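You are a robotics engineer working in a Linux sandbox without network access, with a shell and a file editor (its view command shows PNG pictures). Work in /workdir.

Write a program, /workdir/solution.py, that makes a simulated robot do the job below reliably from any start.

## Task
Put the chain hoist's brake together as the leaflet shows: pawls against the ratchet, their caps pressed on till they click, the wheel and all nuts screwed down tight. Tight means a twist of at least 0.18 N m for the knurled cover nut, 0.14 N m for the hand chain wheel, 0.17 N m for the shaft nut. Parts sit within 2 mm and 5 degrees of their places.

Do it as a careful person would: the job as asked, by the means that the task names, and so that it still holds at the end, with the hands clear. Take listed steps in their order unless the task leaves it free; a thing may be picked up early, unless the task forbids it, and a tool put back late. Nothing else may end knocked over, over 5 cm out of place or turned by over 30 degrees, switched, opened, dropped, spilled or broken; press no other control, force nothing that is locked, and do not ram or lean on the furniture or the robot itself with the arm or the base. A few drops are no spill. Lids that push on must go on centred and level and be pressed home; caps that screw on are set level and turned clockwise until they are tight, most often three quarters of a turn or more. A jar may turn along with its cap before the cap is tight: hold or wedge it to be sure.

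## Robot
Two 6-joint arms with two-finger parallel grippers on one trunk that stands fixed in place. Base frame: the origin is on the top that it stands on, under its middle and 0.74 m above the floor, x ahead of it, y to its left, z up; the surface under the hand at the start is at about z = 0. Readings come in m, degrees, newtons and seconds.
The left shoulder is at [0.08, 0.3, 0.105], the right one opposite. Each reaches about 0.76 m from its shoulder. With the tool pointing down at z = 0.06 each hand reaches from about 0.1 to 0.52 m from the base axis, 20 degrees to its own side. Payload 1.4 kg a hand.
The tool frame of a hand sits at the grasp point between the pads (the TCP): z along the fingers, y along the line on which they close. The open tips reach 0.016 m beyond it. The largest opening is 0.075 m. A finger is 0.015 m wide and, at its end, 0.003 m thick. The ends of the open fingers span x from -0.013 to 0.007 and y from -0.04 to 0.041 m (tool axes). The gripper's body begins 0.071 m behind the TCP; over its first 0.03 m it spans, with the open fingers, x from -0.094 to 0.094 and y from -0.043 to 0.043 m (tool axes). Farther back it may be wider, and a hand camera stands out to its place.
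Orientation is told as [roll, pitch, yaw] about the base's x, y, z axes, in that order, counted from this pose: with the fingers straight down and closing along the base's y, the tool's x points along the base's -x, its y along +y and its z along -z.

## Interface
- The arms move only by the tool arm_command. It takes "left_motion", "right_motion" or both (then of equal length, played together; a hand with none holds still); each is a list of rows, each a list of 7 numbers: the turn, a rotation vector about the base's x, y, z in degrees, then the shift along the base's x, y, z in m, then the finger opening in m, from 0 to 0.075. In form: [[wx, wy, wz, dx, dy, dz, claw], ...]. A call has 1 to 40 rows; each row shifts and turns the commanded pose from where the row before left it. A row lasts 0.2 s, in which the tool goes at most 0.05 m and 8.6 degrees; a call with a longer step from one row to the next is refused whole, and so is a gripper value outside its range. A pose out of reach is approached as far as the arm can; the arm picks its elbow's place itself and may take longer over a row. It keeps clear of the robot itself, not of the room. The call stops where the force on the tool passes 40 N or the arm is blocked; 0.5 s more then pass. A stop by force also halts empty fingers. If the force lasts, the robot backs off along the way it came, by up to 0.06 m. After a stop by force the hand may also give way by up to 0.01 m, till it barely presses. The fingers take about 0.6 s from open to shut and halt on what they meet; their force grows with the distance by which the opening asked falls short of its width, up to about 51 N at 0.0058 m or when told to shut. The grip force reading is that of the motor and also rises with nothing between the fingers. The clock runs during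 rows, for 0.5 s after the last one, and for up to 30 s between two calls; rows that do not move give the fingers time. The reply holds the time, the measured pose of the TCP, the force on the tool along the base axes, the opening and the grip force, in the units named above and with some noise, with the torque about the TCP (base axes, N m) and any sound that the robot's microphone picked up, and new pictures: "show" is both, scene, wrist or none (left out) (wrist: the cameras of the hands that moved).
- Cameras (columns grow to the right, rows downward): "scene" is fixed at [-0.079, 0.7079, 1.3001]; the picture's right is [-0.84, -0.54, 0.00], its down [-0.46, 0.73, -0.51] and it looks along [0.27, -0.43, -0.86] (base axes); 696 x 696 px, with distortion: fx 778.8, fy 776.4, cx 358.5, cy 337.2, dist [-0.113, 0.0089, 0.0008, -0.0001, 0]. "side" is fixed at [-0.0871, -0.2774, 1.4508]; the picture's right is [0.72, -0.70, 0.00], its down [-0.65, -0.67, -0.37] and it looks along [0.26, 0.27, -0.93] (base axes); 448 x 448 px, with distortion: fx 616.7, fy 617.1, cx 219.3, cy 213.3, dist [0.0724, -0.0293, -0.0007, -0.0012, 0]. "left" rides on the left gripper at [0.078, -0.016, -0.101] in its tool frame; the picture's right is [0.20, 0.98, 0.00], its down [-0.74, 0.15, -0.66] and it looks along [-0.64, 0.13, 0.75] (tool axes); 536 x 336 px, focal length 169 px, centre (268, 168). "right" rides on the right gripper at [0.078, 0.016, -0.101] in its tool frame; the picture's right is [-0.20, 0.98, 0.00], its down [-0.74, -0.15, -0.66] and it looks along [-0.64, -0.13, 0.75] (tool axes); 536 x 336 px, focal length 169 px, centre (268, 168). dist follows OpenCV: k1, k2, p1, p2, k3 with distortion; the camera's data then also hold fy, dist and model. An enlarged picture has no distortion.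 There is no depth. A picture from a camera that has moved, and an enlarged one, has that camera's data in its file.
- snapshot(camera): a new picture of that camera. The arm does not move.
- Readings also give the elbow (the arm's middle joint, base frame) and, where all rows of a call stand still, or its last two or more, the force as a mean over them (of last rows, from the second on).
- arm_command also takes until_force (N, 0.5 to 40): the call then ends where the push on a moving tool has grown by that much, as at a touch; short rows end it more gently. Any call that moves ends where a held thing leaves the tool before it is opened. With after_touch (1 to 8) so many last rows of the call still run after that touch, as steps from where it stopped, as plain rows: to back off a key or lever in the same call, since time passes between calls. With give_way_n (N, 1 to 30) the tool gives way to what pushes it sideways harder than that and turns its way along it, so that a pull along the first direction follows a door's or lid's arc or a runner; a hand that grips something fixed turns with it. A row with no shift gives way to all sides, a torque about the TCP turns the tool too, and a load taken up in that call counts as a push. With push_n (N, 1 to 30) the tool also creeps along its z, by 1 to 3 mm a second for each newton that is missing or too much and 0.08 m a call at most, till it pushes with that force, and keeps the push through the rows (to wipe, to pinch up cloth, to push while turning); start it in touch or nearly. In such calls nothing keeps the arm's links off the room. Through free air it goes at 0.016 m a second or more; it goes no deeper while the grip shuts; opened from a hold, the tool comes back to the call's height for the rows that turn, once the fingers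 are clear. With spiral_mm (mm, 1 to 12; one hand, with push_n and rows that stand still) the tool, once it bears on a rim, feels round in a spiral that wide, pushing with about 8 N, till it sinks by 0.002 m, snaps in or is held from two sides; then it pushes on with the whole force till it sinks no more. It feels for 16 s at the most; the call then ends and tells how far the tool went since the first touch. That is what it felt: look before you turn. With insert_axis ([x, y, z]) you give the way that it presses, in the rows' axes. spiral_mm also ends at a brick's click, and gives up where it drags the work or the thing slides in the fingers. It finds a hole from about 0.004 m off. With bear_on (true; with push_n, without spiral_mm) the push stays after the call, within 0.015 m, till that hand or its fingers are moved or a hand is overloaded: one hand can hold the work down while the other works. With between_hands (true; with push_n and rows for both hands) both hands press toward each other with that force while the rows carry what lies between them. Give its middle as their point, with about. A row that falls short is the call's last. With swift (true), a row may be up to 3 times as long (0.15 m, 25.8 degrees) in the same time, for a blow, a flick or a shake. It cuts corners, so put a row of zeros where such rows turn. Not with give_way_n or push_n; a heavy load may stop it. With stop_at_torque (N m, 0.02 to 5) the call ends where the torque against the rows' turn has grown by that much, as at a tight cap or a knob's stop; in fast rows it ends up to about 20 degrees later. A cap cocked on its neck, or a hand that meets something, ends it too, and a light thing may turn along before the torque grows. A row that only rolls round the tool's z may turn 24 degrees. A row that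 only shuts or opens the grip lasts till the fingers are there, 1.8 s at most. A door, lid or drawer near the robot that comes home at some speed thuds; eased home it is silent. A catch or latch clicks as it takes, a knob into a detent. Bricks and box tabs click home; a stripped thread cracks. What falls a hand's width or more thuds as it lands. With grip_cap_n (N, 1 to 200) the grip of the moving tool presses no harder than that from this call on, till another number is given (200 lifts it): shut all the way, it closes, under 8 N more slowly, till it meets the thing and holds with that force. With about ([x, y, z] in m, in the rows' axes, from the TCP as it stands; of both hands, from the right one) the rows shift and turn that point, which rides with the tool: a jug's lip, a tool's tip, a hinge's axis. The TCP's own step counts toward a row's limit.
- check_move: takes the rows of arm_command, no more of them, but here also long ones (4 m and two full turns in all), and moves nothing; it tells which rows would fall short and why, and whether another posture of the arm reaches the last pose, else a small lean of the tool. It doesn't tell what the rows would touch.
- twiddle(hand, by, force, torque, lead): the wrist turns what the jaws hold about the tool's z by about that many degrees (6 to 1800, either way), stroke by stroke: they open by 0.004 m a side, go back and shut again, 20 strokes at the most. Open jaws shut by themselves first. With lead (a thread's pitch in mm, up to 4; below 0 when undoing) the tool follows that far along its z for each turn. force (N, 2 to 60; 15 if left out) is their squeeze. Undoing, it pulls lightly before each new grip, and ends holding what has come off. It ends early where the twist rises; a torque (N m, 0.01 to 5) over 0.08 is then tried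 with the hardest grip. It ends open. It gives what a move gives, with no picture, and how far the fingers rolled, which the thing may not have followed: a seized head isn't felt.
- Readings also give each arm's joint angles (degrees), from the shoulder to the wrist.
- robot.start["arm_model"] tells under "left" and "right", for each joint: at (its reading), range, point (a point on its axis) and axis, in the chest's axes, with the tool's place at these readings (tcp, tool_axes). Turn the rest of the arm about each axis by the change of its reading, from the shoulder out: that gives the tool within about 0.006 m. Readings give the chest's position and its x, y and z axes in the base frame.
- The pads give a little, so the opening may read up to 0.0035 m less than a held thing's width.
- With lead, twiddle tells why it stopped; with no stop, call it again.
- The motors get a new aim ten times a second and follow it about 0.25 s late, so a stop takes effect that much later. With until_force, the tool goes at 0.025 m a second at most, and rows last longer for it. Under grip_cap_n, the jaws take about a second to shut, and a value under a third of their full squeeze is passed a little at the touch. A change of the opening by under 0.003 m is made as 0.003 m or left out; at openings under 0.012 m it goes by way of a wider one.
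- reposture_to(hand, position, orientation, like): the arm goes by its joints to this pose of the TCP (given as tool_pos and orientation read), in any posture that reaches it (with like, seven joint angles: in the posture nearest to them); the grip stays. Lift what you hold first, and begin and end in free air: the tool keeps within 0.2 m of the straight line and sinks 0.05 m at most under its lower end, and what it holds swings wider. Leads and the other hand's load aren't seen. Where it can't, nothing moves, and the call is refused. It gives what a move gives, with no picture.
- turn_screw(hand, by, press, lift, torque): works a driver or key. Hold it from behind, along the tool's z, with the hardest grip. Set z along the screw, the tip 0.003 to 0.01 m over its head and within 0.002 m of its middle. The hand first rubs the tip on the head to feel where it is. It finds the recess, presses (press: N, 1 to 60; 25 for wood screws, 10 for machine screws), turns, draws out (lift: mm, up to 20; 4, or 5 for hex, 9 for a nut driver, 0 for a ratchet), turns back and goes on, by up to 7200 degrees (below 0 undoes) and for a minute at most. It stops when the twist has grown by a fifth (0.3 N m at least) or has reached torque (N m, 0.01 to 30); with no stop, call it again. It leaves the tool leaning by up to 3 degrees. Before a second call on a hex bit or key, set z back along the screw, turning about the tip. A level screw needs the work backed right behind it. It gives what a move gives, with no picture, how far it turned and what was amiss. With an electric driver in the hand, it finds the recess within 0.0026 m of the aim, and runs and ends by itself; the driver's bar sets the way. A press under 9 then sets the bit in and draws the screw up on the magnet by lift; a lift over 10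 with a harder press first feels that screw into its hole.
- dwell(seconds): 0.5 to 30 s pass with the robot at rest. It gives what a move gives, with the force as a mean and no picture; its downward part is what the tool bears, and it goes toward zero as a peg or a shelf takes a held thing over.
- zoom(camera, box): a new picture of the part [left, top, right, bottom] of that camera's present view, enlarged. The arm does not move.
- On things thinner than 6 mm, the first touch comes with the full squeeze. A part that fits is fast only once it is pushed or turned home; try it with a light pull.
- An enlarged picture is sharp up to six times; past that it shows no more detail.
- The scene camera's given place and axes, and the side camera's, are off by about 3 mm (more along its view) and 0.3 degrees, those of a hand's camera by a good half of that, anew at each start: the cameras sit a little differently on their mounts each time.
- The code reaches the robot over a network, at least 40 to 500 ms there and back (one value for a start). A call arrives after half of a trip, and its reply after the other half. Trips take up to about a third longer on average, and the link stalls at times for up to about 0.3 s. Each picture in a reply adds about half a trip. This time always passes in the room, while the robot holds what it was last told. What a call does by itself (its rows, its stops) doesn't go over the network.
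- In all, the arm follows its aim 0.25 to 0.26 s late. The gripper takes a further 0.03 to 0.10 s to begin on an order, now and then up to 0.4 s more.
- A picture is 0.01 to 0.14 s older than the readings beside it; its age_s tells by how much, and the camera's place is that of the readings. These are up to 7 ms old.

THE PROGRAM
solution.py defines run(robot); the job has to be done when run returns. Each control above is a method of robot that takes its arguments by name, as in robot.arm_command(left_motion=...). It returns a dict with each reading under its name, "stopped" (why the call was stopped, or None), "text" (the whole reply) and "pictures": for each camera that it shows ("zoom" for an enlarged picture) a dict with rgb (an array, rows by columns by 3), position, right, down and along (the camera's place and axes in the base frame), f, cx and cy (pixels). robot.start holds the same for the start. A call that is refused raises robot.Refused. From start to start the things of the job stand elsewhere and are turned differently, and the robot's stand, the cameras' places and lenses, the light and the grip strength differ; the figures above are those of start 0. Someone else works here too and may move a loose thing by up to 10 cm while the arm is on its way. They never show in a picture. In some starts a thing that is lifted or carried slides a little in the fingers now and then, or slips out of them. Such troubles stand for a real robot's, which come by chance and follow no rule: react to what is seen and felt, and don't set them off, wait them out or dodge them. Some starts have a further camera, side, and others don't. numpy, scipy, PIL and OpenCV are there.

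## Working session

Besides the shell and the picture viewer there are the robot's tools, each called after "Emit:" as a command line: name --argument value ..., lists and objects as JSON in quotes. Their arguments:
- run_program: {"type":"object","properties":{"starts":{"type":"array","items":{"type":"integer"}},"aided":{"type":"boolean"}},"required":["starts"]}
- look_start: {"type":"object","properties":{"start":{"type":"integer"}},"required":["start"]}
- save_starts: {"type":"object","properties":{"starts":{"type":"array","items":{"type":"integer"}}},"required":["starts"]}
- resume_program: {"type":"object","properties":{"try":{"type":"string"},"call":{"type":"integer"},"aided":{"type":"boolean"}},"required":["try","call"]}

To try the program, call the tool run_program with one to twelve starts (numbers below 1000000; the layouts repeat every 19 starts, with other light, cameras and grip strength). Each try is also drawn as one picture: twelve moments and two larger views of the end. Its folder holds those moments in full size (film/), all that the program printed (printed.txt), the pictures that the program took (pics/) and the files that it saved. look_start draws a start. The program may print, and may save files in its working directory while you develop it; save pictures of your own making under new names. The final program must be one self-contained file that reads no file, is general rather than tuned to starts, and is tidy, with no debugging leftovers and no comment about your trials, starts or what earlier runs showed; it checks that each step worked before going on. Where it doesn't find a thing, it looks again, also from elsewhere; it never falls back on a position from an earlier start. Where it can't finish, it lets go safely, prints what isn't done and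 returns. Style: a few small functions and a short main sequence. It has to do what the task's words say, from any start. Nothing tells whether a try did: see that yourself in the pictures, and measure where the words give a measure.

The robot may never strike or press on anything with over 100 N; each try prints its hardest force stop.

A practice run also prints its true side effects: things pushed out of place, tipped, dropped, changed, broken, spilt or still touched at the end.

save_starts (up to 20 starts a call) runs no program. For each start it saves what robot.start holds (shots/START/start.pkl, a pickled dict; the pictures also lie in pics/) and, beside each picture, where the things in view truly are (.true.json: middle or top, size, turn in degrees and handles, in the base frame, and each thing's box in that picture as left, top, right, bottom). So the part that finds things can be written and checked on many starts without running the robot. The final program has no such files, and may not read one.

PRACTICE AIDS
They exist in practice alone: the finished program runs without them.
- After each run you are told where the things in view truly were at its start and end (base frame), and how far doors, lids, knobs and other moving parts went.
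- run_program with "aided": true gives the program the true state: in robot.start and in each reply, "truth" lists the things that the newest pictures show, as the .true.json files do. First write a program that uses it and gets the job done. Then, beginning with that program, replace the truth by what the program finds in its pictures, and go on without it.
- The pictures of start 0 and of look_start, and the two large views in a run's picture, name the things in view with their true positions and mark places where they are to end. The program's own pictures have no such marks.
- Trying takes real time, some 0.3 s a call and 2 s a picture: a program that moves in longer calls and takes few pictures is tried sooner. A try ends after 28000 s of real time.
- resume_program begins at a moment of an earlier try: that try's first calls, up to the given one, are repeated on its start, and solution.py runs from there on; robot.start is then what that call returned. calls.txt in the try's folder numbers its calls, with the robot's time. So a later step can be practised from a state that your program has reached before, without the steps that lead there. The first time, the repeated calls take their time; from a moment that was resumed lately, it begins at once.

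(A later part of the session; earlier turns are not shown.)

View /tmp/a.png

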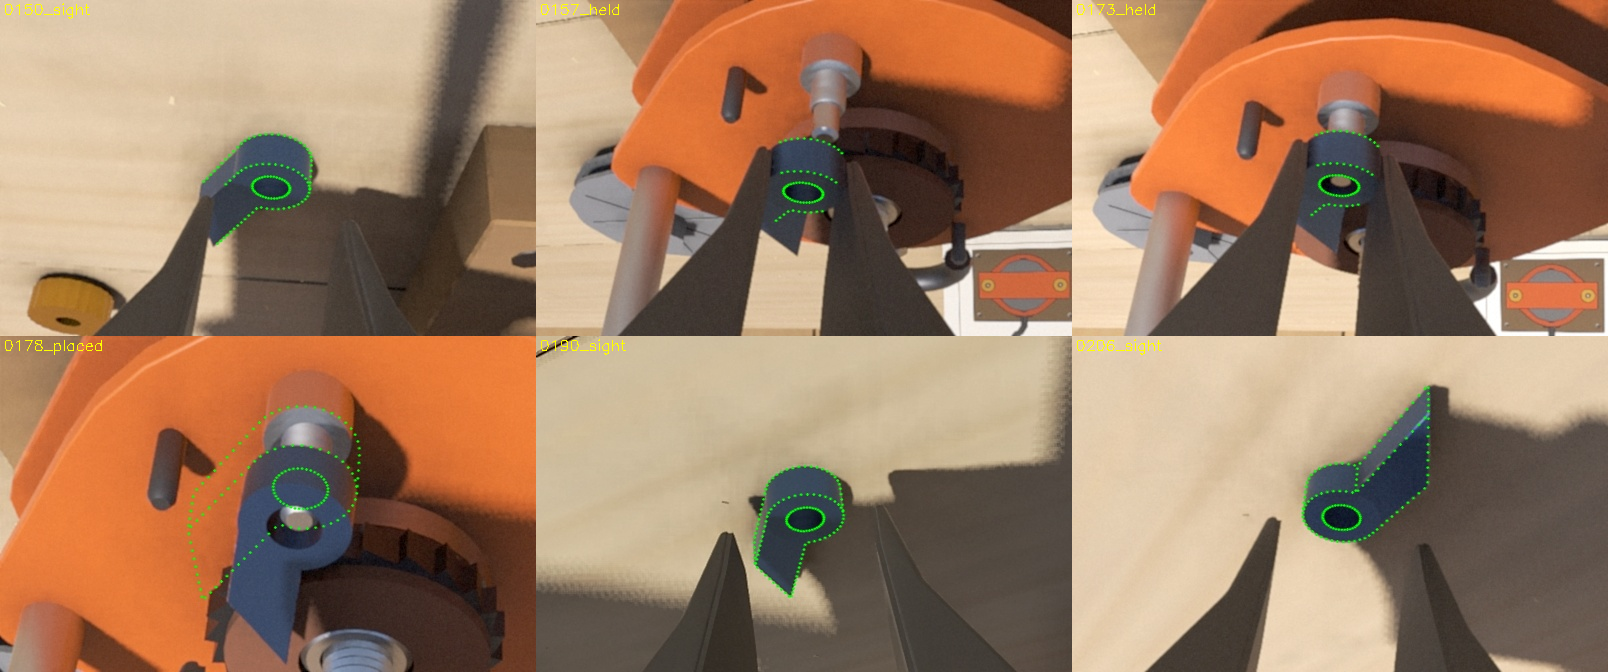

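```bash
cd /workdir; ls; ls src dev runs; wc -l src/*; cat src/a_geom.py src/b_models.py
```

```text
dev
mont.py
pics
runs
shots
solution.py
src
start0
tr.py
dev:
__pycache__
ba.py
ba2.py
build.py
cal.py
core.py
dbg.py
dev.txt
h19.pkl
h19.py
kin.py
kin0.py
m.py
t1.py
t10.py
t2.py
t3.py
t4.py
t5.py
t6.py
t7.py
t8.py
t9.py
util.py
vis.py

runs:
002_start0
003_start17
004_start0
004_start1
005_start1
006_start1
007_start2
008_start1
009_start0
009_start16
009_start5
010_start0
010_start5
011_start0
011_start17
011_start6
012_start0
013_start0

src:
a_geom.py
b_models.py
c_vision.py
d_arm.py
e_plan.py
f_bench.py
g_skills.py
  123 src/a_geom.py
  180 src/b_models.py
  182 src/c_vision.py
  167 src/d_arm.py
  160 src/e_plan.py
   96 src/f_bench.py
   55 src/g_skills.py
  963 total
"""Assembles the brake of a chain hoist. Lengths are in mm, angles in degrees, poses are 4x4 matrices.

Every part is known by a small solid model whose edges are fitted to the pictures. The fixed hoist serves as
the gauge against which each arm's readings are corrected.
"""
import itertools
from dataclasses import dataclass, field

import cv2
import numpy as np
from scipy.spatial import ConvexHull
from scipy.spatial.transform import Rotation

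inv = np.linalg.inv
norm = np.linalg.norm
random = np.random.default_rng(0)


class Trouble(Exception):
    """A step that did not work."""


# ---------------------------------------------------------------- poses

def shift(x=0.0, y=0.0, z=0.0):
    pose = np.tile(np.eye(4), np.broadcast(x, y, z).shape + (1, 1))
    pose[..., 0, 3], pose[..., 1, 3], pose[..., 2, 3] = x, y, z
    return pose


def turn(axis, angle):
    i, j = {"x": (1, 2), "y": (2, 0), "z": (0, 1)}[axis]
    pose = np.tile(np.eye(4), np.shape(angle) + (1, 1))
    pose[..., i, i] = pose[..., j, j] = np.cos(np.radians(angle))
    pose[..., j, i] = np.sin(np.radians(angle))
    pose[..., i, j] = -pose[..., j, i]
    return pose


def twist(step):
    """The pose for a rotation vector followed by a shift."""
    step = np.asarray(step, float)
    pose = shift(*step.T[3:])
    pose[..., :3, :3] = Rotation.from_rotvec(step[..., :3], degrees=True).as_matrix()
    return pose


def untwist(pose):
    return np.concatenate([Rotation.from_matrix(pose[..., :3, :3]).as_rotvec(degrees=True), pose[..., :3, 3]], -1)


def apply(pose, points):
    if pose.ndim == 2:
        return points @ pose[:3, :3].T + pose[:3, 3]
    return points @ pose[..., :3, :3].swapaxes(-1, -2) + pose[..., None, :3, 3]


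def difference(start, end):
    """The turn and the shift from one pose to another, in the base's axes."""
    return np.concatenate([untwist(end @ inv(start))[..., :3], end[..., :3, 3] - start[..., :3, 3]], -1)


def moved(pose, step):
    return shift(*(pose[:3, 3] + step[3:])) @ twist([*step[:3], 0, 0, 0]) @ shift(*-pose[:3, 3]) @ pose


def yaw_of(pose):
    return np.degrees(np.arctan2(pose[1, 0], pose[0, 0]))


def lean_of(pose):
    return np.degrees(np.arccos(np.clip(pose[2, 2], -1, 1)))


def levelled(pose):
    return shift(*pose[:3, 3]) @ turn("z", yaw_of(pose))


def wrapped(angle, period=360):
    return (angle + period / 2) % period - period / 2


# ---------------------------------------------------------------- kinematics

DOWN = np.diag([-1.0, 1, -1, 1])
LOWEST = np.array([-140, -88, 2, -88, -88, -118])
HIGHEST = np.array([140, 118, 175, 88, 88, 118])
UPPER_ARM, FOREARM, WRIST, HAND = 264, (245, 60), 74, (-44, 0, -166.3)


def chain(joints):
    """Frames of shoulder, elbow, wrist, hand and tool, counted from the arm's foot."""
    swing, lift, bend, pitch, lean, roll = np.moveaxis(joints, -1, 0)
    shoulder = shift(z=105) @ turn("z", swing) @ shift(20) @ turn("y", lift)
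    elbow = shoulder @ shift(z=UPPER_ARM) @ turn("y", bend - 90)
    wrist = elbow @ shift(FOREARM[0], 0, FOREARM[1]) @ turn("y", pitch - 90)
    hand = wrist @ shift(z=-WRIST) @ turn("x", lean) @ turn("z", roll)
    return shoulder, elbow, wrist, hand, hand @ shift(*HAND) @ DOWN


def solve(tool):
    """Joint angles for tool poses counted from the arm's foot, nan where they are too far."""
    hand = tool @ DOWN @ shift(*-np.array(HAND))
    x, y, z = np.moveaxis(hand[..., :3, 3], -1, 0)
    swing = np.arctan2(y, x)
    rest = turn("z", -np.degrees(swing)) @ hand
    tip = np.arctan2(rest[..., 0, 2], rest[..., 2, 2])
    lean = -np.arcsin(rest[..., 1, 2].clip(-1, 1))
    roll = np.arctan2(rest[..., 1, 0], rest[..., 1, 1])
    out, up = np.hypot(x, y) - 20 + WRIST * np.sin(tip), z - 105 + WRIST * np.cos(tip)
    fore = np.hypot(*FOREARM)
    cosine = (out ** 2 + up ** 2 - UPPER_ARM ** 2 - fore ** 2) / (2 * UPPER_ARM * fore)
    knee = np.arccos(np.where(np.abs(cosine) <= 1, cosine, np.nan))
    lift = np.arctan2(out, up) - np.arctan2(fore * np.sin(knee), UPPER_ARM + fore * np.cos(knee))
    bend = knee + np.arctan2(FOREARM[1], FOREARM[0])
    return np.degrees(np.stack([swing, lift, bend, np.pi + tip - lift - bend, lean, roll], -1))


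def leeway(joints):
    """How far the joints are from their limits."""
    return np.nan_to_num(np.minimum(joints - LOWEST, HIGHEST - joints).min(-1), nan=-90)


# ---------------------------------------------------------------- models

def circle(radius, x=0, y=0, corners=40, phase=0):
    angle = np.radians(phase + np.arange(corners) * 360 / corners)
    return np.c_[x + radius * np.cos(angle), y + radius * np.sin(angle)]


def rectangle(half_x, half_y, x=0, y=0):
    return np.array([(half_x, -half_y), (half_x, half_y), (-half_x, half_y), (-half_x, -half_y)]) + [x, y]


def hull(*outlines):
    points = np.vstack(outlines)
    return points[ConvexHull(points).vertices]


class Prism:
    """An upright solid with an anticlockwise outline. A clockwise outline is the rim of a hole."""

    def __init__(self, corners, bottom, top, rims=("bottom", "top"), opaque=True):
        self.corners, self.bottom, self.top, self.rims = np.array(corners, float), bottom, top, rims
        sides = np.roll(self.corners, -1, 0) - self.corners
        lengths = norm(sides, axis=1)
        self.along = sides / lengths[:, None]
        self.normals = self.along[:, ::-1] * [1, -1]
        self.hole = (self.corners * self.normals).sum(1) @ lengths < 0
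        self.opaque = opaque and not self.hole
        self.sharp = (self.along * np.roll(self.along, 1, 0)).sum(1) < 0.7
        counts = np.maximum(1, np.round(lengths / 2)).astype(int)
        self.side = np.repeat(np.arange(len(counts)), counts)
        fractions = np.concatenate([(np.arange(n) + 0.5) / n for n in counts])
        self.rim = self.corners[self.side] + sides[self.side] * fractions[:, None]
        self.levels = np.linspace(bottom, top, 2 * max(1, int((top - bottom) / 1.5)) + 1)[1::2]
        walls = ConvexHull(self.corners[::1 if self.sharp.any() else 2]).equations
        self.planes = np.vstack([np.insert(walls, 2, 0, 1), [0, 0, 1, -top], [0, 0, -1, bottom]])
        self.middle = self.corners.mean(0)
        radii = norm(self.corners - self.middle, axis=1)
        self.radius, self.round = radii.max(), len(radii) > 12 and np.ptp(radii) < 4

    def edges(self, eye):
        """Points and directions of the edges that face the eye."""
        front = ((eye[:2] - self.corners) * self.normals).sum(1) > 0
        points, along = [np.zeros((0, 3))], [np.zeros((0, 3))]
        for rim, level, open_to_eye in (("top", self.top, eye[2] > self.top),
                                        ("bottom", self.bottom, eye[2] < self.bottom)):
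            if rim in self.rims:
                seen = front[self.side] | open_to_eye
                points.append(np.insert(self.rim[seen], 2, level, 1))
                along.append(np.insert(self.along[self.side][seen], 2, 0, 1))
        if not self.hole and self.top - self.bottom > 1:
            for corner in self.corners[(front != np.roll(front, 1)) | (self.sharp & front)]:
                points.append(np.c_[np.tile(corner, (len(self.levels), 1)), self.levels])
                along.append(np.tile([0.0, 0, 1], (len(self.levels), 1)))
        return np.vstack(points), np.vstack(along)

    def distance(self, points):
        """How far points are from this solid and all that is under it."""
        if self.round:
            beside = norm(points[:, :2] - self.middle, axis=1) - self.radius
        else:
            beside = (points @ self.planes[:-2, :3].T + self.planes[:-2, 3]).max(1)
        above = points[:, 2] - self.top
        return np.hypot(beside.clip(0), above.clip(0)) + np.maximum(beside, above).clip(None, 0)

    def placed(self, pose):
        """This solid after a shift and a turn about the vertical."""
        corners = apply(pose, np.insert(self.corners, 2, 0, 1))[:, :2]
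        return Prism(corners, self.bottom + pose[2, 3], self.top + pose[2, 3], self.rims, self.opaque)


class Wire:
    """A line of edges that is always in view."""
    opaque = False

    def __init__(self, corners, counts):
        corners = np.array(corners, float)
        sides = np.diff(corners, axis=0)
        self.points = np.vstack([np.linspace(a, b, 2 * n + 1)[1::2] for a, b, n in zip(corners, corners[1:], counts)])
        self.along = np.repeat(sides / norm(sides, axis=1)[:, None], counts, 0)

    def edges(self, eye):
        return self.points, self.along


def finger_outlines(width):
    corners = [(6.3, 18.5, -40), (5.7, 7.57, -12.3), (5.7, 2.8, 14.55), (5.7, -0.1, 14.55), (-6.2, -0.1, 14.25),
               (-31.1, 0.4, -15)]
    return [Wire([(x, s * (width / 2 + y), z) for x, y, z in corners], [14, 20, 8, 8, 20]) for s in (1, -1)]


def rod(radius, bottom, top, x=0, y=0, **options):
    return Prism(circle(radius, x, y), bottom, top, **options)


def bore(radius, top, x=0, y=0):
    return Prism(circle(radius, x, y)[::-1], top - 1, top, rims=["top"])


def ring(radius, height, hole):
    return [rod(radius, 0, height), bore(hole, height)]


PLATE = 85
STUD, POST = 47, 70


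def hoist_model():
    model = [Prism(hull(circle(64, corners=48), circle(16, 0, POST, 24), circle(16, 0, -POST, 24)), -5, 0),
             rod(7, 0, 30, rims=["bottom"]), rod(6.5, 30, 59, rims=["top"]), rod(5, 59, 71.5)]
    for s in (1, -1):
        model += [rod(7, 0, 76, y=s * POST), rod(4, 76, 86.6, y=s * POST), rod(2.5, 0, 13.3, s * 44.56, s * 24.97),
                  rod(7, 0, 8, s * STUD), rod(4, 8, 16.7, s * STUD), rod(3, 16.7, 23, s * STUD)]
    return [solid.placed(shift(z=PLATE)) for solid in model]


def pawl_model():
    angle = np.radians(np.linspace(55.5, 317, 30))
    return [Prism([*8.8 * np.c_[np.cos(angle), np.sin(angle)], (20.4, 6.9), (23, 25.4)], 0, 8), bore(4.3, 8)]


def ratchet_model():
    teeth = np.stack([circle(29.4, corners=24), circle(26.5, corners=24, phase=0.5)], 1).reshape(-1, 2)
    return [Prism(teeth, 0, 6), bore(16, 6)]


def hexagon(flats, bottom, top):
    return Prism(circle(flats / np.sqrt(3), corners=6, phase=30), bottom, top)


@dataclass(eq=False)
class Kind:
    """What a part looks like and how it is held: by faces so far apart, about a level, with the tips so high."""
    name: str
    model: list
    width: float
    level: float
    tips: float
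    yaws: np.ndarray = field(default_factory=lambda: np.arange(0, 360, 10))
    period: float = 0

    @property
    def height(self):
        return max(solid.top for solid in self.model)

    @property
    def radius(self):
        return max(norm(solid.corners, axis=1).max() for solid in self.model)


FLATS = np.arange(30, 360, 60)
HOIST = hoist_model()
HOIST_BOARD = [Prism(rectangle(95, 105), 0, 20), Prism(rectangle(60, 35, 115), 0, 62)]
REST = [Prism(rectangle(125, 85), 0, 12), Prism(rectangle(115, 11, y=45), 12, 21),
        Prism(rectangle(115, 6, y=-45), 12, 21)]
HUB = Kind("brake hub", [rod(26, 0, 6), rod(11, 6, 16.2), bore(7.2, 17.8)], 22, 12, 7.5)
DISC = Kind("friction disc", ring(26, 3, 11.4), 52, 1.5, -1.3)
BUSH = Kind("bronze bush", ring(14.9, 6, 11.25), 29.8, 3.5, 0.8)
RATCHET = Kind("ratchet ring", ratchet_model(), 58.5, 3.5, 0.8)
PAWL = Kind("pawl", pawl_model(), 17.6, 5, 1, np.add.outer([45, 225], np.arange(-20, 21, 10)).ravel(), 360)
CAP = Kind("pawl cap", [rod(7.45, 0, 10.5, rims=["bottom"]), rod(6.2, 11.9, 12, rims=["top"])], 14.9, 7, 2)
WHEEL = Kind("hand chain wheel", [hexagon(30, 24.5, 39), bore(7, 39), rod(53, 21.5, 24.5), rod(53, 6, 9)],
             30, 33, 26.5, FLATS + 60)
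WASHER = Kind("check washer", ring(13, 4, 5.2), 26, 2, -0.8)
SHAFT_NUT = Kind("shaft nut", [hexagon(24, 0, 11), bore(5.25, 11)], 24, 6.5, 1.5, FLATS)
GUARD = Kind("wheel guard", [Prism(rectangle(88, 27), 14.8, 16.8), Prism(rectangle(60, 27), 0, 14.8, ["bottom"]),
                             bore(4.55, 16.8, POST), bore(4.55, 16.8, -POST)], 54, 11, 4, np.array([0, 180]), 180)
COVER_NUT = Kind("knurled cover nut", [rod(13.4, 1, 13), bore(4.25, 13)], 26.8, 8, 2.5)


@dataclass(eq=False)
class Part:
    """A part, where it was last seen, and where and how far over a pin it goes, in the hoist's frame."""
    kind: Kind
    pose: np.ndarray
    fitted: bool = False

    def solids(self):
        return [solid.placed(self.pose) for solid in self.kind.model if solid.opaque]
```

```bash
cd /workdir; cat src/c_vision.py src/d_arm.py
```

```text
# ---------------------------------------------------------------- fitting models to pictures

class View:
    """A picture, the pose of its camera, and the solids that may stand in its way."""

    def __init__(self, picture, pose=None, screens=()):
        self.lens = np.array([[picture["f"], 0, picture["cx"]],
                              [0, picture.get("fy", picture["f"]), picture["cy"]], [0, 0, 1]])
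        self.rgb = picture["rgb"]
        if "dist" in picture:
            self.rgb = cv2.undistort(self.rgb, self.lens, np.array(picture["dist"]))
        self.pose = camera_pose(picture) if pose is None else pose
        self.screens = list(screens)
        self.image = cv2.GaussianBlur(self.rgb.astype(np.float32), (0, 0), 0.7)
        self.size = np.array(self.rgb.shape[1::-1])
        self.fields = {}

    def pixels(self, points):
        seen = apply(inv(self.pose), points)
        return seen[..., :2] / seen[..., 2:].clip(1) * self.lens.diagonal()[:2] + self.lens[:2, 2] - 0.5

    def shows(self, pixels):
        return ((pixels > 2) & (pixels < self.size - 3)).all(-1)

    def scale(self, pose):
        """Pixels per mm at a pose."""
        return self.lens[0, 0] / max((inv(self.pose) @ pose)[2, 3], 30)

    def edge_field(self, blur):
        """Edge strength times the doubled direction of the gradient."""
        blur = round(max(blur, 0.5), 1)
        if blur not in self.fields:
            image = np.log(self.image + 25)
            gx, gy = (cv2.Sobel(image, cv2.CV_32F, i, 1 - i, scale=1 / 8) for i in (1, 0))
            xx, yy, xy = (gx * gx).sum(2), (gy * gy).sum(2), (gx * gy).sum(2)
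            doubled = np.dstack([xx - yy, 2 * xy]) / (xx + yy + 0.05 ** 2)[..., None]
            self.fields[blur] = cv2.GaussianBlur(doubled, (0, 0), blur)
        return self.fields[blur]


def camera_pose(picture):
    pose = shift(*1000 * np.array(picture["position"]))
    axes = np.column_stack([picture["right"], picture["down"], picture["along"]])
    pose[:3, :3] = Rotation.from_matrix(axes).as_matrix()
    return pose


def sample(image, pixels):
    return cv2.remap(image, pixels.astype(np.float32), None, cv2.INTER_LINEAR)


def hidden(points, eye, planes):
    """Which points a convex solid, given by its planes, hides from the eye."""
    near, far = points @ planes[:, :3].T + planes[:, 3], planes[:, :3] @ eye + planes[:, 3]
    crossing = near / np.where(near == far, 1e-9, near - far)
    enter = np.where(near > 0, np.where(far > 0, np.inf, crossing), 0).max(1)
    leave = np.where((near <= 0) & (far > 0), crossing, 1).min(1)
    return enter < leave


def unscreened(points, view):
    seen = np.ones(len(points), bool)
    for planes in view.screens:
        seen &= ~hidden(points, view.pose[:3, 3], planes)
    return seen


def outline(model, pose, view):
    """Points on the edges of a model that the view can see, and their directions, in the model's frame."""
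    eye = apply(inv(pose), view.pose[:3, 3])
    edges = [solid.edges(eye) for solid in model]
    points, along = (np.vstack(column) for column in zip(*edges))
    owner = np.repeat(np.arange(len(model)), [len(e[0]) for e in edges])
    seen = unscreened(apply(pose, points), view)
    for i, solid in enumerate(model):
        if solid.opaque:
            seen &= (owner == i) | ~hidden(points, eye, solid.planes + [0, 0, 0, 0.3])
    return points[seen], along[seen]


def projected(view, poses, points, along):
    """Pixels of edge points, the edges' directions there, and pixels per mm along them."""
    pixels = view.pixels(apply(poses, points))
    direction = (view.pixels(apply(poses, points + 0.1 * along)) - pixels) * 10
    length = norm(direction, axis=-1, keepdims=True) + 1e-9
    return pixels, direction / length, length[..., 0]


def edges_across(view, pixels, direction, reach):
    """Offsets and weights of the strongest picture edges on a line across each model edge."""
    step = max(0.5, reach / 24)
    offsets = np.arange(-int(reach / step) - 2, int(reach / step) + 3) * step
    line = pixels[:, None] + (direction[:, ::-1] * [1, -1])[:, None] * offsets[:, None]
    profile = sum(sample(view.image, line + k * direction[:, None]) for k in (-1.5, 0, 1.5)) / 3
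    slope = np.gradient(profile, offsets, axis=1)
    steep, contrast = norm(slope, axis=2), norm(slope / (profile + 25), axis=2)[:, 1:-1]
    left, middle, right = steep[:, :-2], steep[:, 1:-1], steep[:, 2:]
    at = offsets[1:-1] + step * np.clip(0.5 * (left - right) / np.minimum(left - 2 * middle + right, -1e-9), -.5, .5)
    weight = ((middle >= left) & (middle > right)) * contrast ** 2 / (contrast ** 2 + 0.04 ** 2)
    weight *= np.sqrt(contrast / contrast.max(1, keepdims=True).clip(1e-6))
    best = np.argsort(-weight, 1)[:, :4]
    return np.take_along_axis(at, best, 1), np.take_along_axis(weight, best, 1)


def edge_equations(model, pose, view, tolerance):
    points, along = outline(model, pose, view)
    pixels, direction, length = projected(view, pose, points, along)
    inside = view.shows(pixels)
    if inside.sum() < 5:
        return None
    points, pixels, direction = points[inside], pixels[inside], direction[inside]
    to_camera = inv(view.pose) @ pose
    seen = apply(to_camera, points)
    zoom = view.lens[0, 0] / seen[:, 2]
    spread = max(0.6, tolerance * np.median(zoom))
    at, weight = edges_across(view, pixels, direction, 3 * spread + 1)
    normal = direction[:, ::-1] * [1, -1]
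    pull = np.c_[normal, -(normal * seen[:, :2]).sum(1) / seen[:, 2]] * zoom[:, None] @ to_camera[:3, :3] / spread
    return np.c_[np.radians(np.cross(points, pull)), pull], at / spread, weight, np.minimum(1, length[inside] / zoom)


@dataclass
class Fit:
    pose: np.ndarray
    score: float = 0.0
    certainty: np.ndarray = None


def fit(model, views, guess, spread, tolerances=(1.5, 1, 0.6, 0.4, 0.25), start=None):
    """Pulls a model's edges onto the pictures' edges. The spread is that of the guess, in the model's frame."""
    found = Fit(guess if start is None else start)
    prior = np.diag(1 / np.square(spread))
    for tolerance in tolerances:
        equations = [e for e in (edge_equations(model, found.pose, v, tolerance) for v in views) if e]
        if not equations:
            return Fit(found.pose)
        slopes, at, weight, length = (np.concatenate(column) for column in zip(*equations))
        back, step = prior @ untwist(inv(guess) @ found.pose), np.zeros(6)
        for _ in range(10):
            match = weight * np.exp(-0.5 * (at - (slopes @ step)[:, None]) ** 2)
            total = match.sum(1)
            trust = length * total / (total + 0.3) / 4
            certainty = slopes.T @ (slopes * trust[:, None])
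            step = np.linalg.solve(prior + certainty, slopes.T @ (trust * (match * at).sum(1) / (total + 1e-9)) - back)
        found = Fit(found.pose @ twist(step), match.max(1) @ length / (length.sum() + 3), certainty)
    return found


def likeness(model, view, poses, blur):
    """A quick score of how well the model's outline lies on edges, for many similar poses."""
    points, along = outline(model, poses[0], view)
    if len(points) < 5:
        return np.zeros(len(poses))
    every = max(1, len(points) // 150)
    pixels, direction, _ = projected(view, poses, points[::every], along[::every])
    edge, (dx, dy) = sample(view.edge_field(blur), pixels), np.moveaxis(direction, -1, 0)
    return -(edge[..., 0] * (dx * dx - dy * dy) + edge[..., 1] * 2 * dx * dy).mean(1)


def search(model, view, guess, spread, pivot=None, count=1500):
    """The few most promising poses around a guess. They are spread about the pivot, or the guess itself."""
    pivot = guess if pivot is None else pivot
    steps = random.normal(size=(count, 6)) * spread
    steps[0] = 0
    blur = np.clip(0.25 * max(spread[3:]) * view.scale(guess), 1.5, 12)
    for narrowing in (0.3, 0.12, 0.05):
        poses = pivot @ twist(steps) @ inv(pivot) @ guess
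        best = np.argsort(-likeness(model, view, poses, blur))[:30]
        steps = np.repeat(steps[best], count // 30, 0)
        steps += random.normal(size=steps.shape) * spread * narrowing
        blur = max(1.2, 0.55 * blur)
    return poses[best[:12:3]]


def best_fit(model, views, guess, spread, pivot=None, count=1500):
    """Searches in the last view, and fits to all."""
    spread = np.asarray(spread, float)
    loose = spread if pivot is None else [5, 5, 5, 30, 30, 30]
    starts = [guess, *search(model, views[-1], guess, spread, pivot, count)]
    return max((fit(model, views, guess, loose, start=start) for start in starts), key=lambda f: f.score)


# ---------------------------------------------------------------- one arm

OPEN = 75
TIP = np.array([6, 0, 15.5])
FINGER = np.array([(6, 15, 3), (-6, 15, 3), (6, -12, 7.6), (-29, -12, 5),
                   (7, -62, 27), (-72, -62, 20), (7, -82, 27), (-72, -82, 20)])


def hand_solids(width):
    """Corners of the two fingers and of their rail, in the tool's frame."""
    fingers = [[(x, s * (width / 2 + y), z) for x, z, thickness in FINGER for y in (0, thickness)] for s in (1, -1)]
    rail = list(itertools.product((-96, 10), (-46, 46), (-63, -100)))
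    return [np.array(corners, float) for corners in (*fingers, rail)]


class Arm:
    """Takes and gives true poses. The errors of joints, foot, camera mount and sag are learnt from pictures."""

    def __init__(self, robot, side):
        self.robot, self.side = robot, side
        self.outward = 1 if side == "left" else -1
        self.foot = shift(60, 300 * self.outward)
        self.errors = np.r_[np.zeros(6), 0, -0.8, 0, 0, 0, -1.5, np.zeros(6), 0.25, 0.3, 0]
        self.doubt = np.diag(np.square([1, .7, .7, 4, 3, 4, .4, .4, .1, 15, 10, 3,
                                        .2, .2, .2, 1.5, 1.5, 1.5, .4, .4, .3]))
        self.note(robot.start)
        self.command, self.opening = self.reading, OPEN
        self.picture = robot.start["pictures"][side]
        self.mount = inv(self.reading) @ camera_pose(self.picture)

    def note(self, reply):
        rotation = Rotation.from_euler("xyz", reply[self.side + "_orientation"], degrees=True).as_rotvec(degrees=True)
        self.reading = twist([*rotation, *1000 * np.array(reply[self.side + "_tool_pos"])]) @ DOWN
        self.motors = solve(inv(self.foot) @ self.reading)
        self.width = 1000 * reply[self.side + "_width"]
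        self.reply = reply

    @staticmethod
    def slack(joints, errors):
        """By how much the joints stand off their readings."""
        upper, fore, hand = np.radians(np.moveaxis(np.cumsum(joints[..., 1:4], -1), -1, 0))
        at_wrist = np.sin(hand)
        at_elbow = np.sin(fore) + 0.3 * at_wrist
        loads = np.stack([at_elbow + 1.2 * np.sin(upper), at_elbow, at_wrist], -1)
        return errors[:6] + np.insert(loads * errors[18:], [0, 3, 3], 0, -1)

    def frames(self, motors, errors=None):
        errors = self.errors if errors is None else errors
        foot = self.foot @ twist(errors[6:12])
        return [foot @ frame for frame in chain(motors + self.slack(motors, errors))]

    def motors_for(self, tool):
        joints = solve(inv(self.foot @ twist(self.errors[6:12])) @ tool)
        return joints - self.slack(joints - self.slack(joints, self.errors), self.errors)

    @property
    def tool(self):
        return self.frames(self.motors)[-1]

    def camera(self, errors=None):
        errors = self.errors if errors is None else errors
        return self.frames(self.motors, errors)[-1] @ twist(errors[12:18]) @ self.mount

    def learn(self, view, found, truth, spread):
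        """Corrects the errors from the sighting of a thing whose pose is known to within the spread."""
        seen, errors = inv(view.pose) @ found.pose, self.errors
        self.doubt[9:12, 9:12] += 0.3 ** 2 * np.eye(3)
        noise = inv(found.certainty + 1e-4 * np.eye(6)) + np.diag(np.square(spread))
        for _ in range(3):
            trials = errors + np.vstack([np.zeros(len(errors)), 0.01 * np.eye(len(errors))])
            misses = np.array([untwist(inv(self.camera(trial) @ seen) @ truth) for trial in trials])
            slopes = (misses[1:] - misses[0]).T / 0.01
            gain = self.doubt @ slopes.T @ inv(slopes @ self.doubt @ slopes.T + noise)
            errors = self.errors - gain @ (misses[0] + slopes @ (self.errors - errors))
        self.errors, self.doubt = errors, self.doubt - gain @ slopes @ self.doubt

    def find_fingers(self):
        """Corrects the camera's mount from where it sees the fingertips."""
        view = self.look(apply(self.tool, np.array([0, 0, 3.0])), 38)
        view.screens = []
        found = best_fit(finger_outlines(self.width), [view], self.tool, [.15, .15, .15, 2, 2, 2])
        if found.score > 0.5:
            self.mount = inv(found.pose) @ self.tool @ self.mount
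            self.doubt[15:18, 15:18] = 0.3 ** 2 * np.eye(3)
        return found.score > 0.5

    def screens(self):
        return [ConvexHull(apply(self.tool, corners)).equations - [0, 0, 0, 1.5] for corners in hand_solids(self.width)]

    def look(self, point, radius):
        """An enlarged picture of what lies around a point."""
        picture = enlarge(self.robot, self.side, View(self.picture, self.camera()), point, radius)
        return View(picture, self.camera(), self.screens())

    def aim(self):
        """The true pose that the present command stands for."""
        return self.frames(solve(inv(self.foot) @ self.command))[-1]

    def can_reach(self, poses, margin=1):
        return leeway(self.motors_for(poses)) > margin

    def run(self, path, pace=35, swing=7.5, opening=None, **options):
        """Moves along a path of joint readings, by at most pace mm and swing degrees a row."""
        path = np.vstack([solve(inv(self.foot) @ self.command), path])
        tools = chain(path)[-1]
        steps = difference(tools[:-1], tools[1:])
        time = np.cumsum([0, *np.maximum(norm(steps[:, :3], axis=1) / swing, norm(steps[:, 3:], axis=1) / pace)])
        ticks = np.linspace(0, time[-1], int(time[-1]) + 2)
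        tools = self.foot @ chain(np.column_stack([np.interp(ticks, time, joint) for joint in path.T]))[-1]
        self.command = tools[-1]
        return self.play(difference(tools[:-1], tools[1:]), opening, **options)

    def play(self, steps, opening=None, **options):
        """Sends rows of turns and shifts, and tells whether they ran to their end."""
        self.opening = self.opening if opening is None else float(np.clip(opening, 0, OPEN))
        rows = [[*step[:3], *step[3:] / 1000, self.opening / 1000] for step in steps]
        for first in range(0, len(rows), 40):
            self.note(self.robot.arm_command(**{self.side + "_motion": rows[first:first + 40]}, **options))
            if self.reply["stopped"]:
                self.command = self.reading
                return False
        return True

    def follow(self, poses, **options):
        motors = self.motors_for(poses)
        if leeway(motors).min() < -1.5:
            raise Trouble(f"the {self.side} arm cannot reach there")
        return self.run(motors, **options)

    def move(self, pose, **options):
        """Moves the tool along a straight line."""
        start = self.aim()
        step = difference(start, pose)
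        return self.follow(np.array([moved(start, step * t) for t in np.linspace(0, 1, 9)[1:]]), **options)

    def highest(self, pose, rise):
        """The pose raised by as much of the rise as the arm can manage."""
        poses = shift(z=np.linspace(0, rise, 21)) @ pose
        return poses[max(0, np.argmin([*self.can_reach(poses), False]) - 1)]

    def jaws(self, opening, **options):
        self.play(np.zeros((1, 6)), opening, **options)

    def trim(self, pose, gain=0.8, height=True):
        """Makes the next move take up the error that is left against a pose."""
        self.command = moved(self.command, -gain * difference(self.tool, pose) * [1, 1, 1, 1, 1, height])

    def settle(self, pose, within=0.5, height=1.0, tries=5):
        for _ in range(tries):
            error = difference(self.tool, pose)
            if norm(error[3:5]) < within and abs(error[5]) < height and norm(error[:3]) < 1:
                break
            self.trim(pose)
            self.move(pose)


def enlarge(robot, camera, whole, point, radius, distortion=(0, 0)):
    """Zooms in on a point, given the camera's whole view."""
    at = shift(*point[:3])
    offset = (whole.pixels(at[:3, 3]) - whole.lens[:2, 2]) / whole.lens.diagonal()[:2]
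    offset *= 1 + distortion[0] * (offset @ offset) + distortion[1] * (offset @ offset) ** 2
    half = whole.size / 2 * np.clip(2 * radius * whole.scale(at) / whole.size[1], 1 / 6, 1)
    middle = np.clip(offset * whole.lens.diagonal()[:2] + whole.lens[:2, 2], half, whole.size - half)
    box = [int(round(side)) for side in (*middle - half, *middle + half)]
    return robot.zoom(camera=camera, box=box)["pictures"]["zoom"]
```

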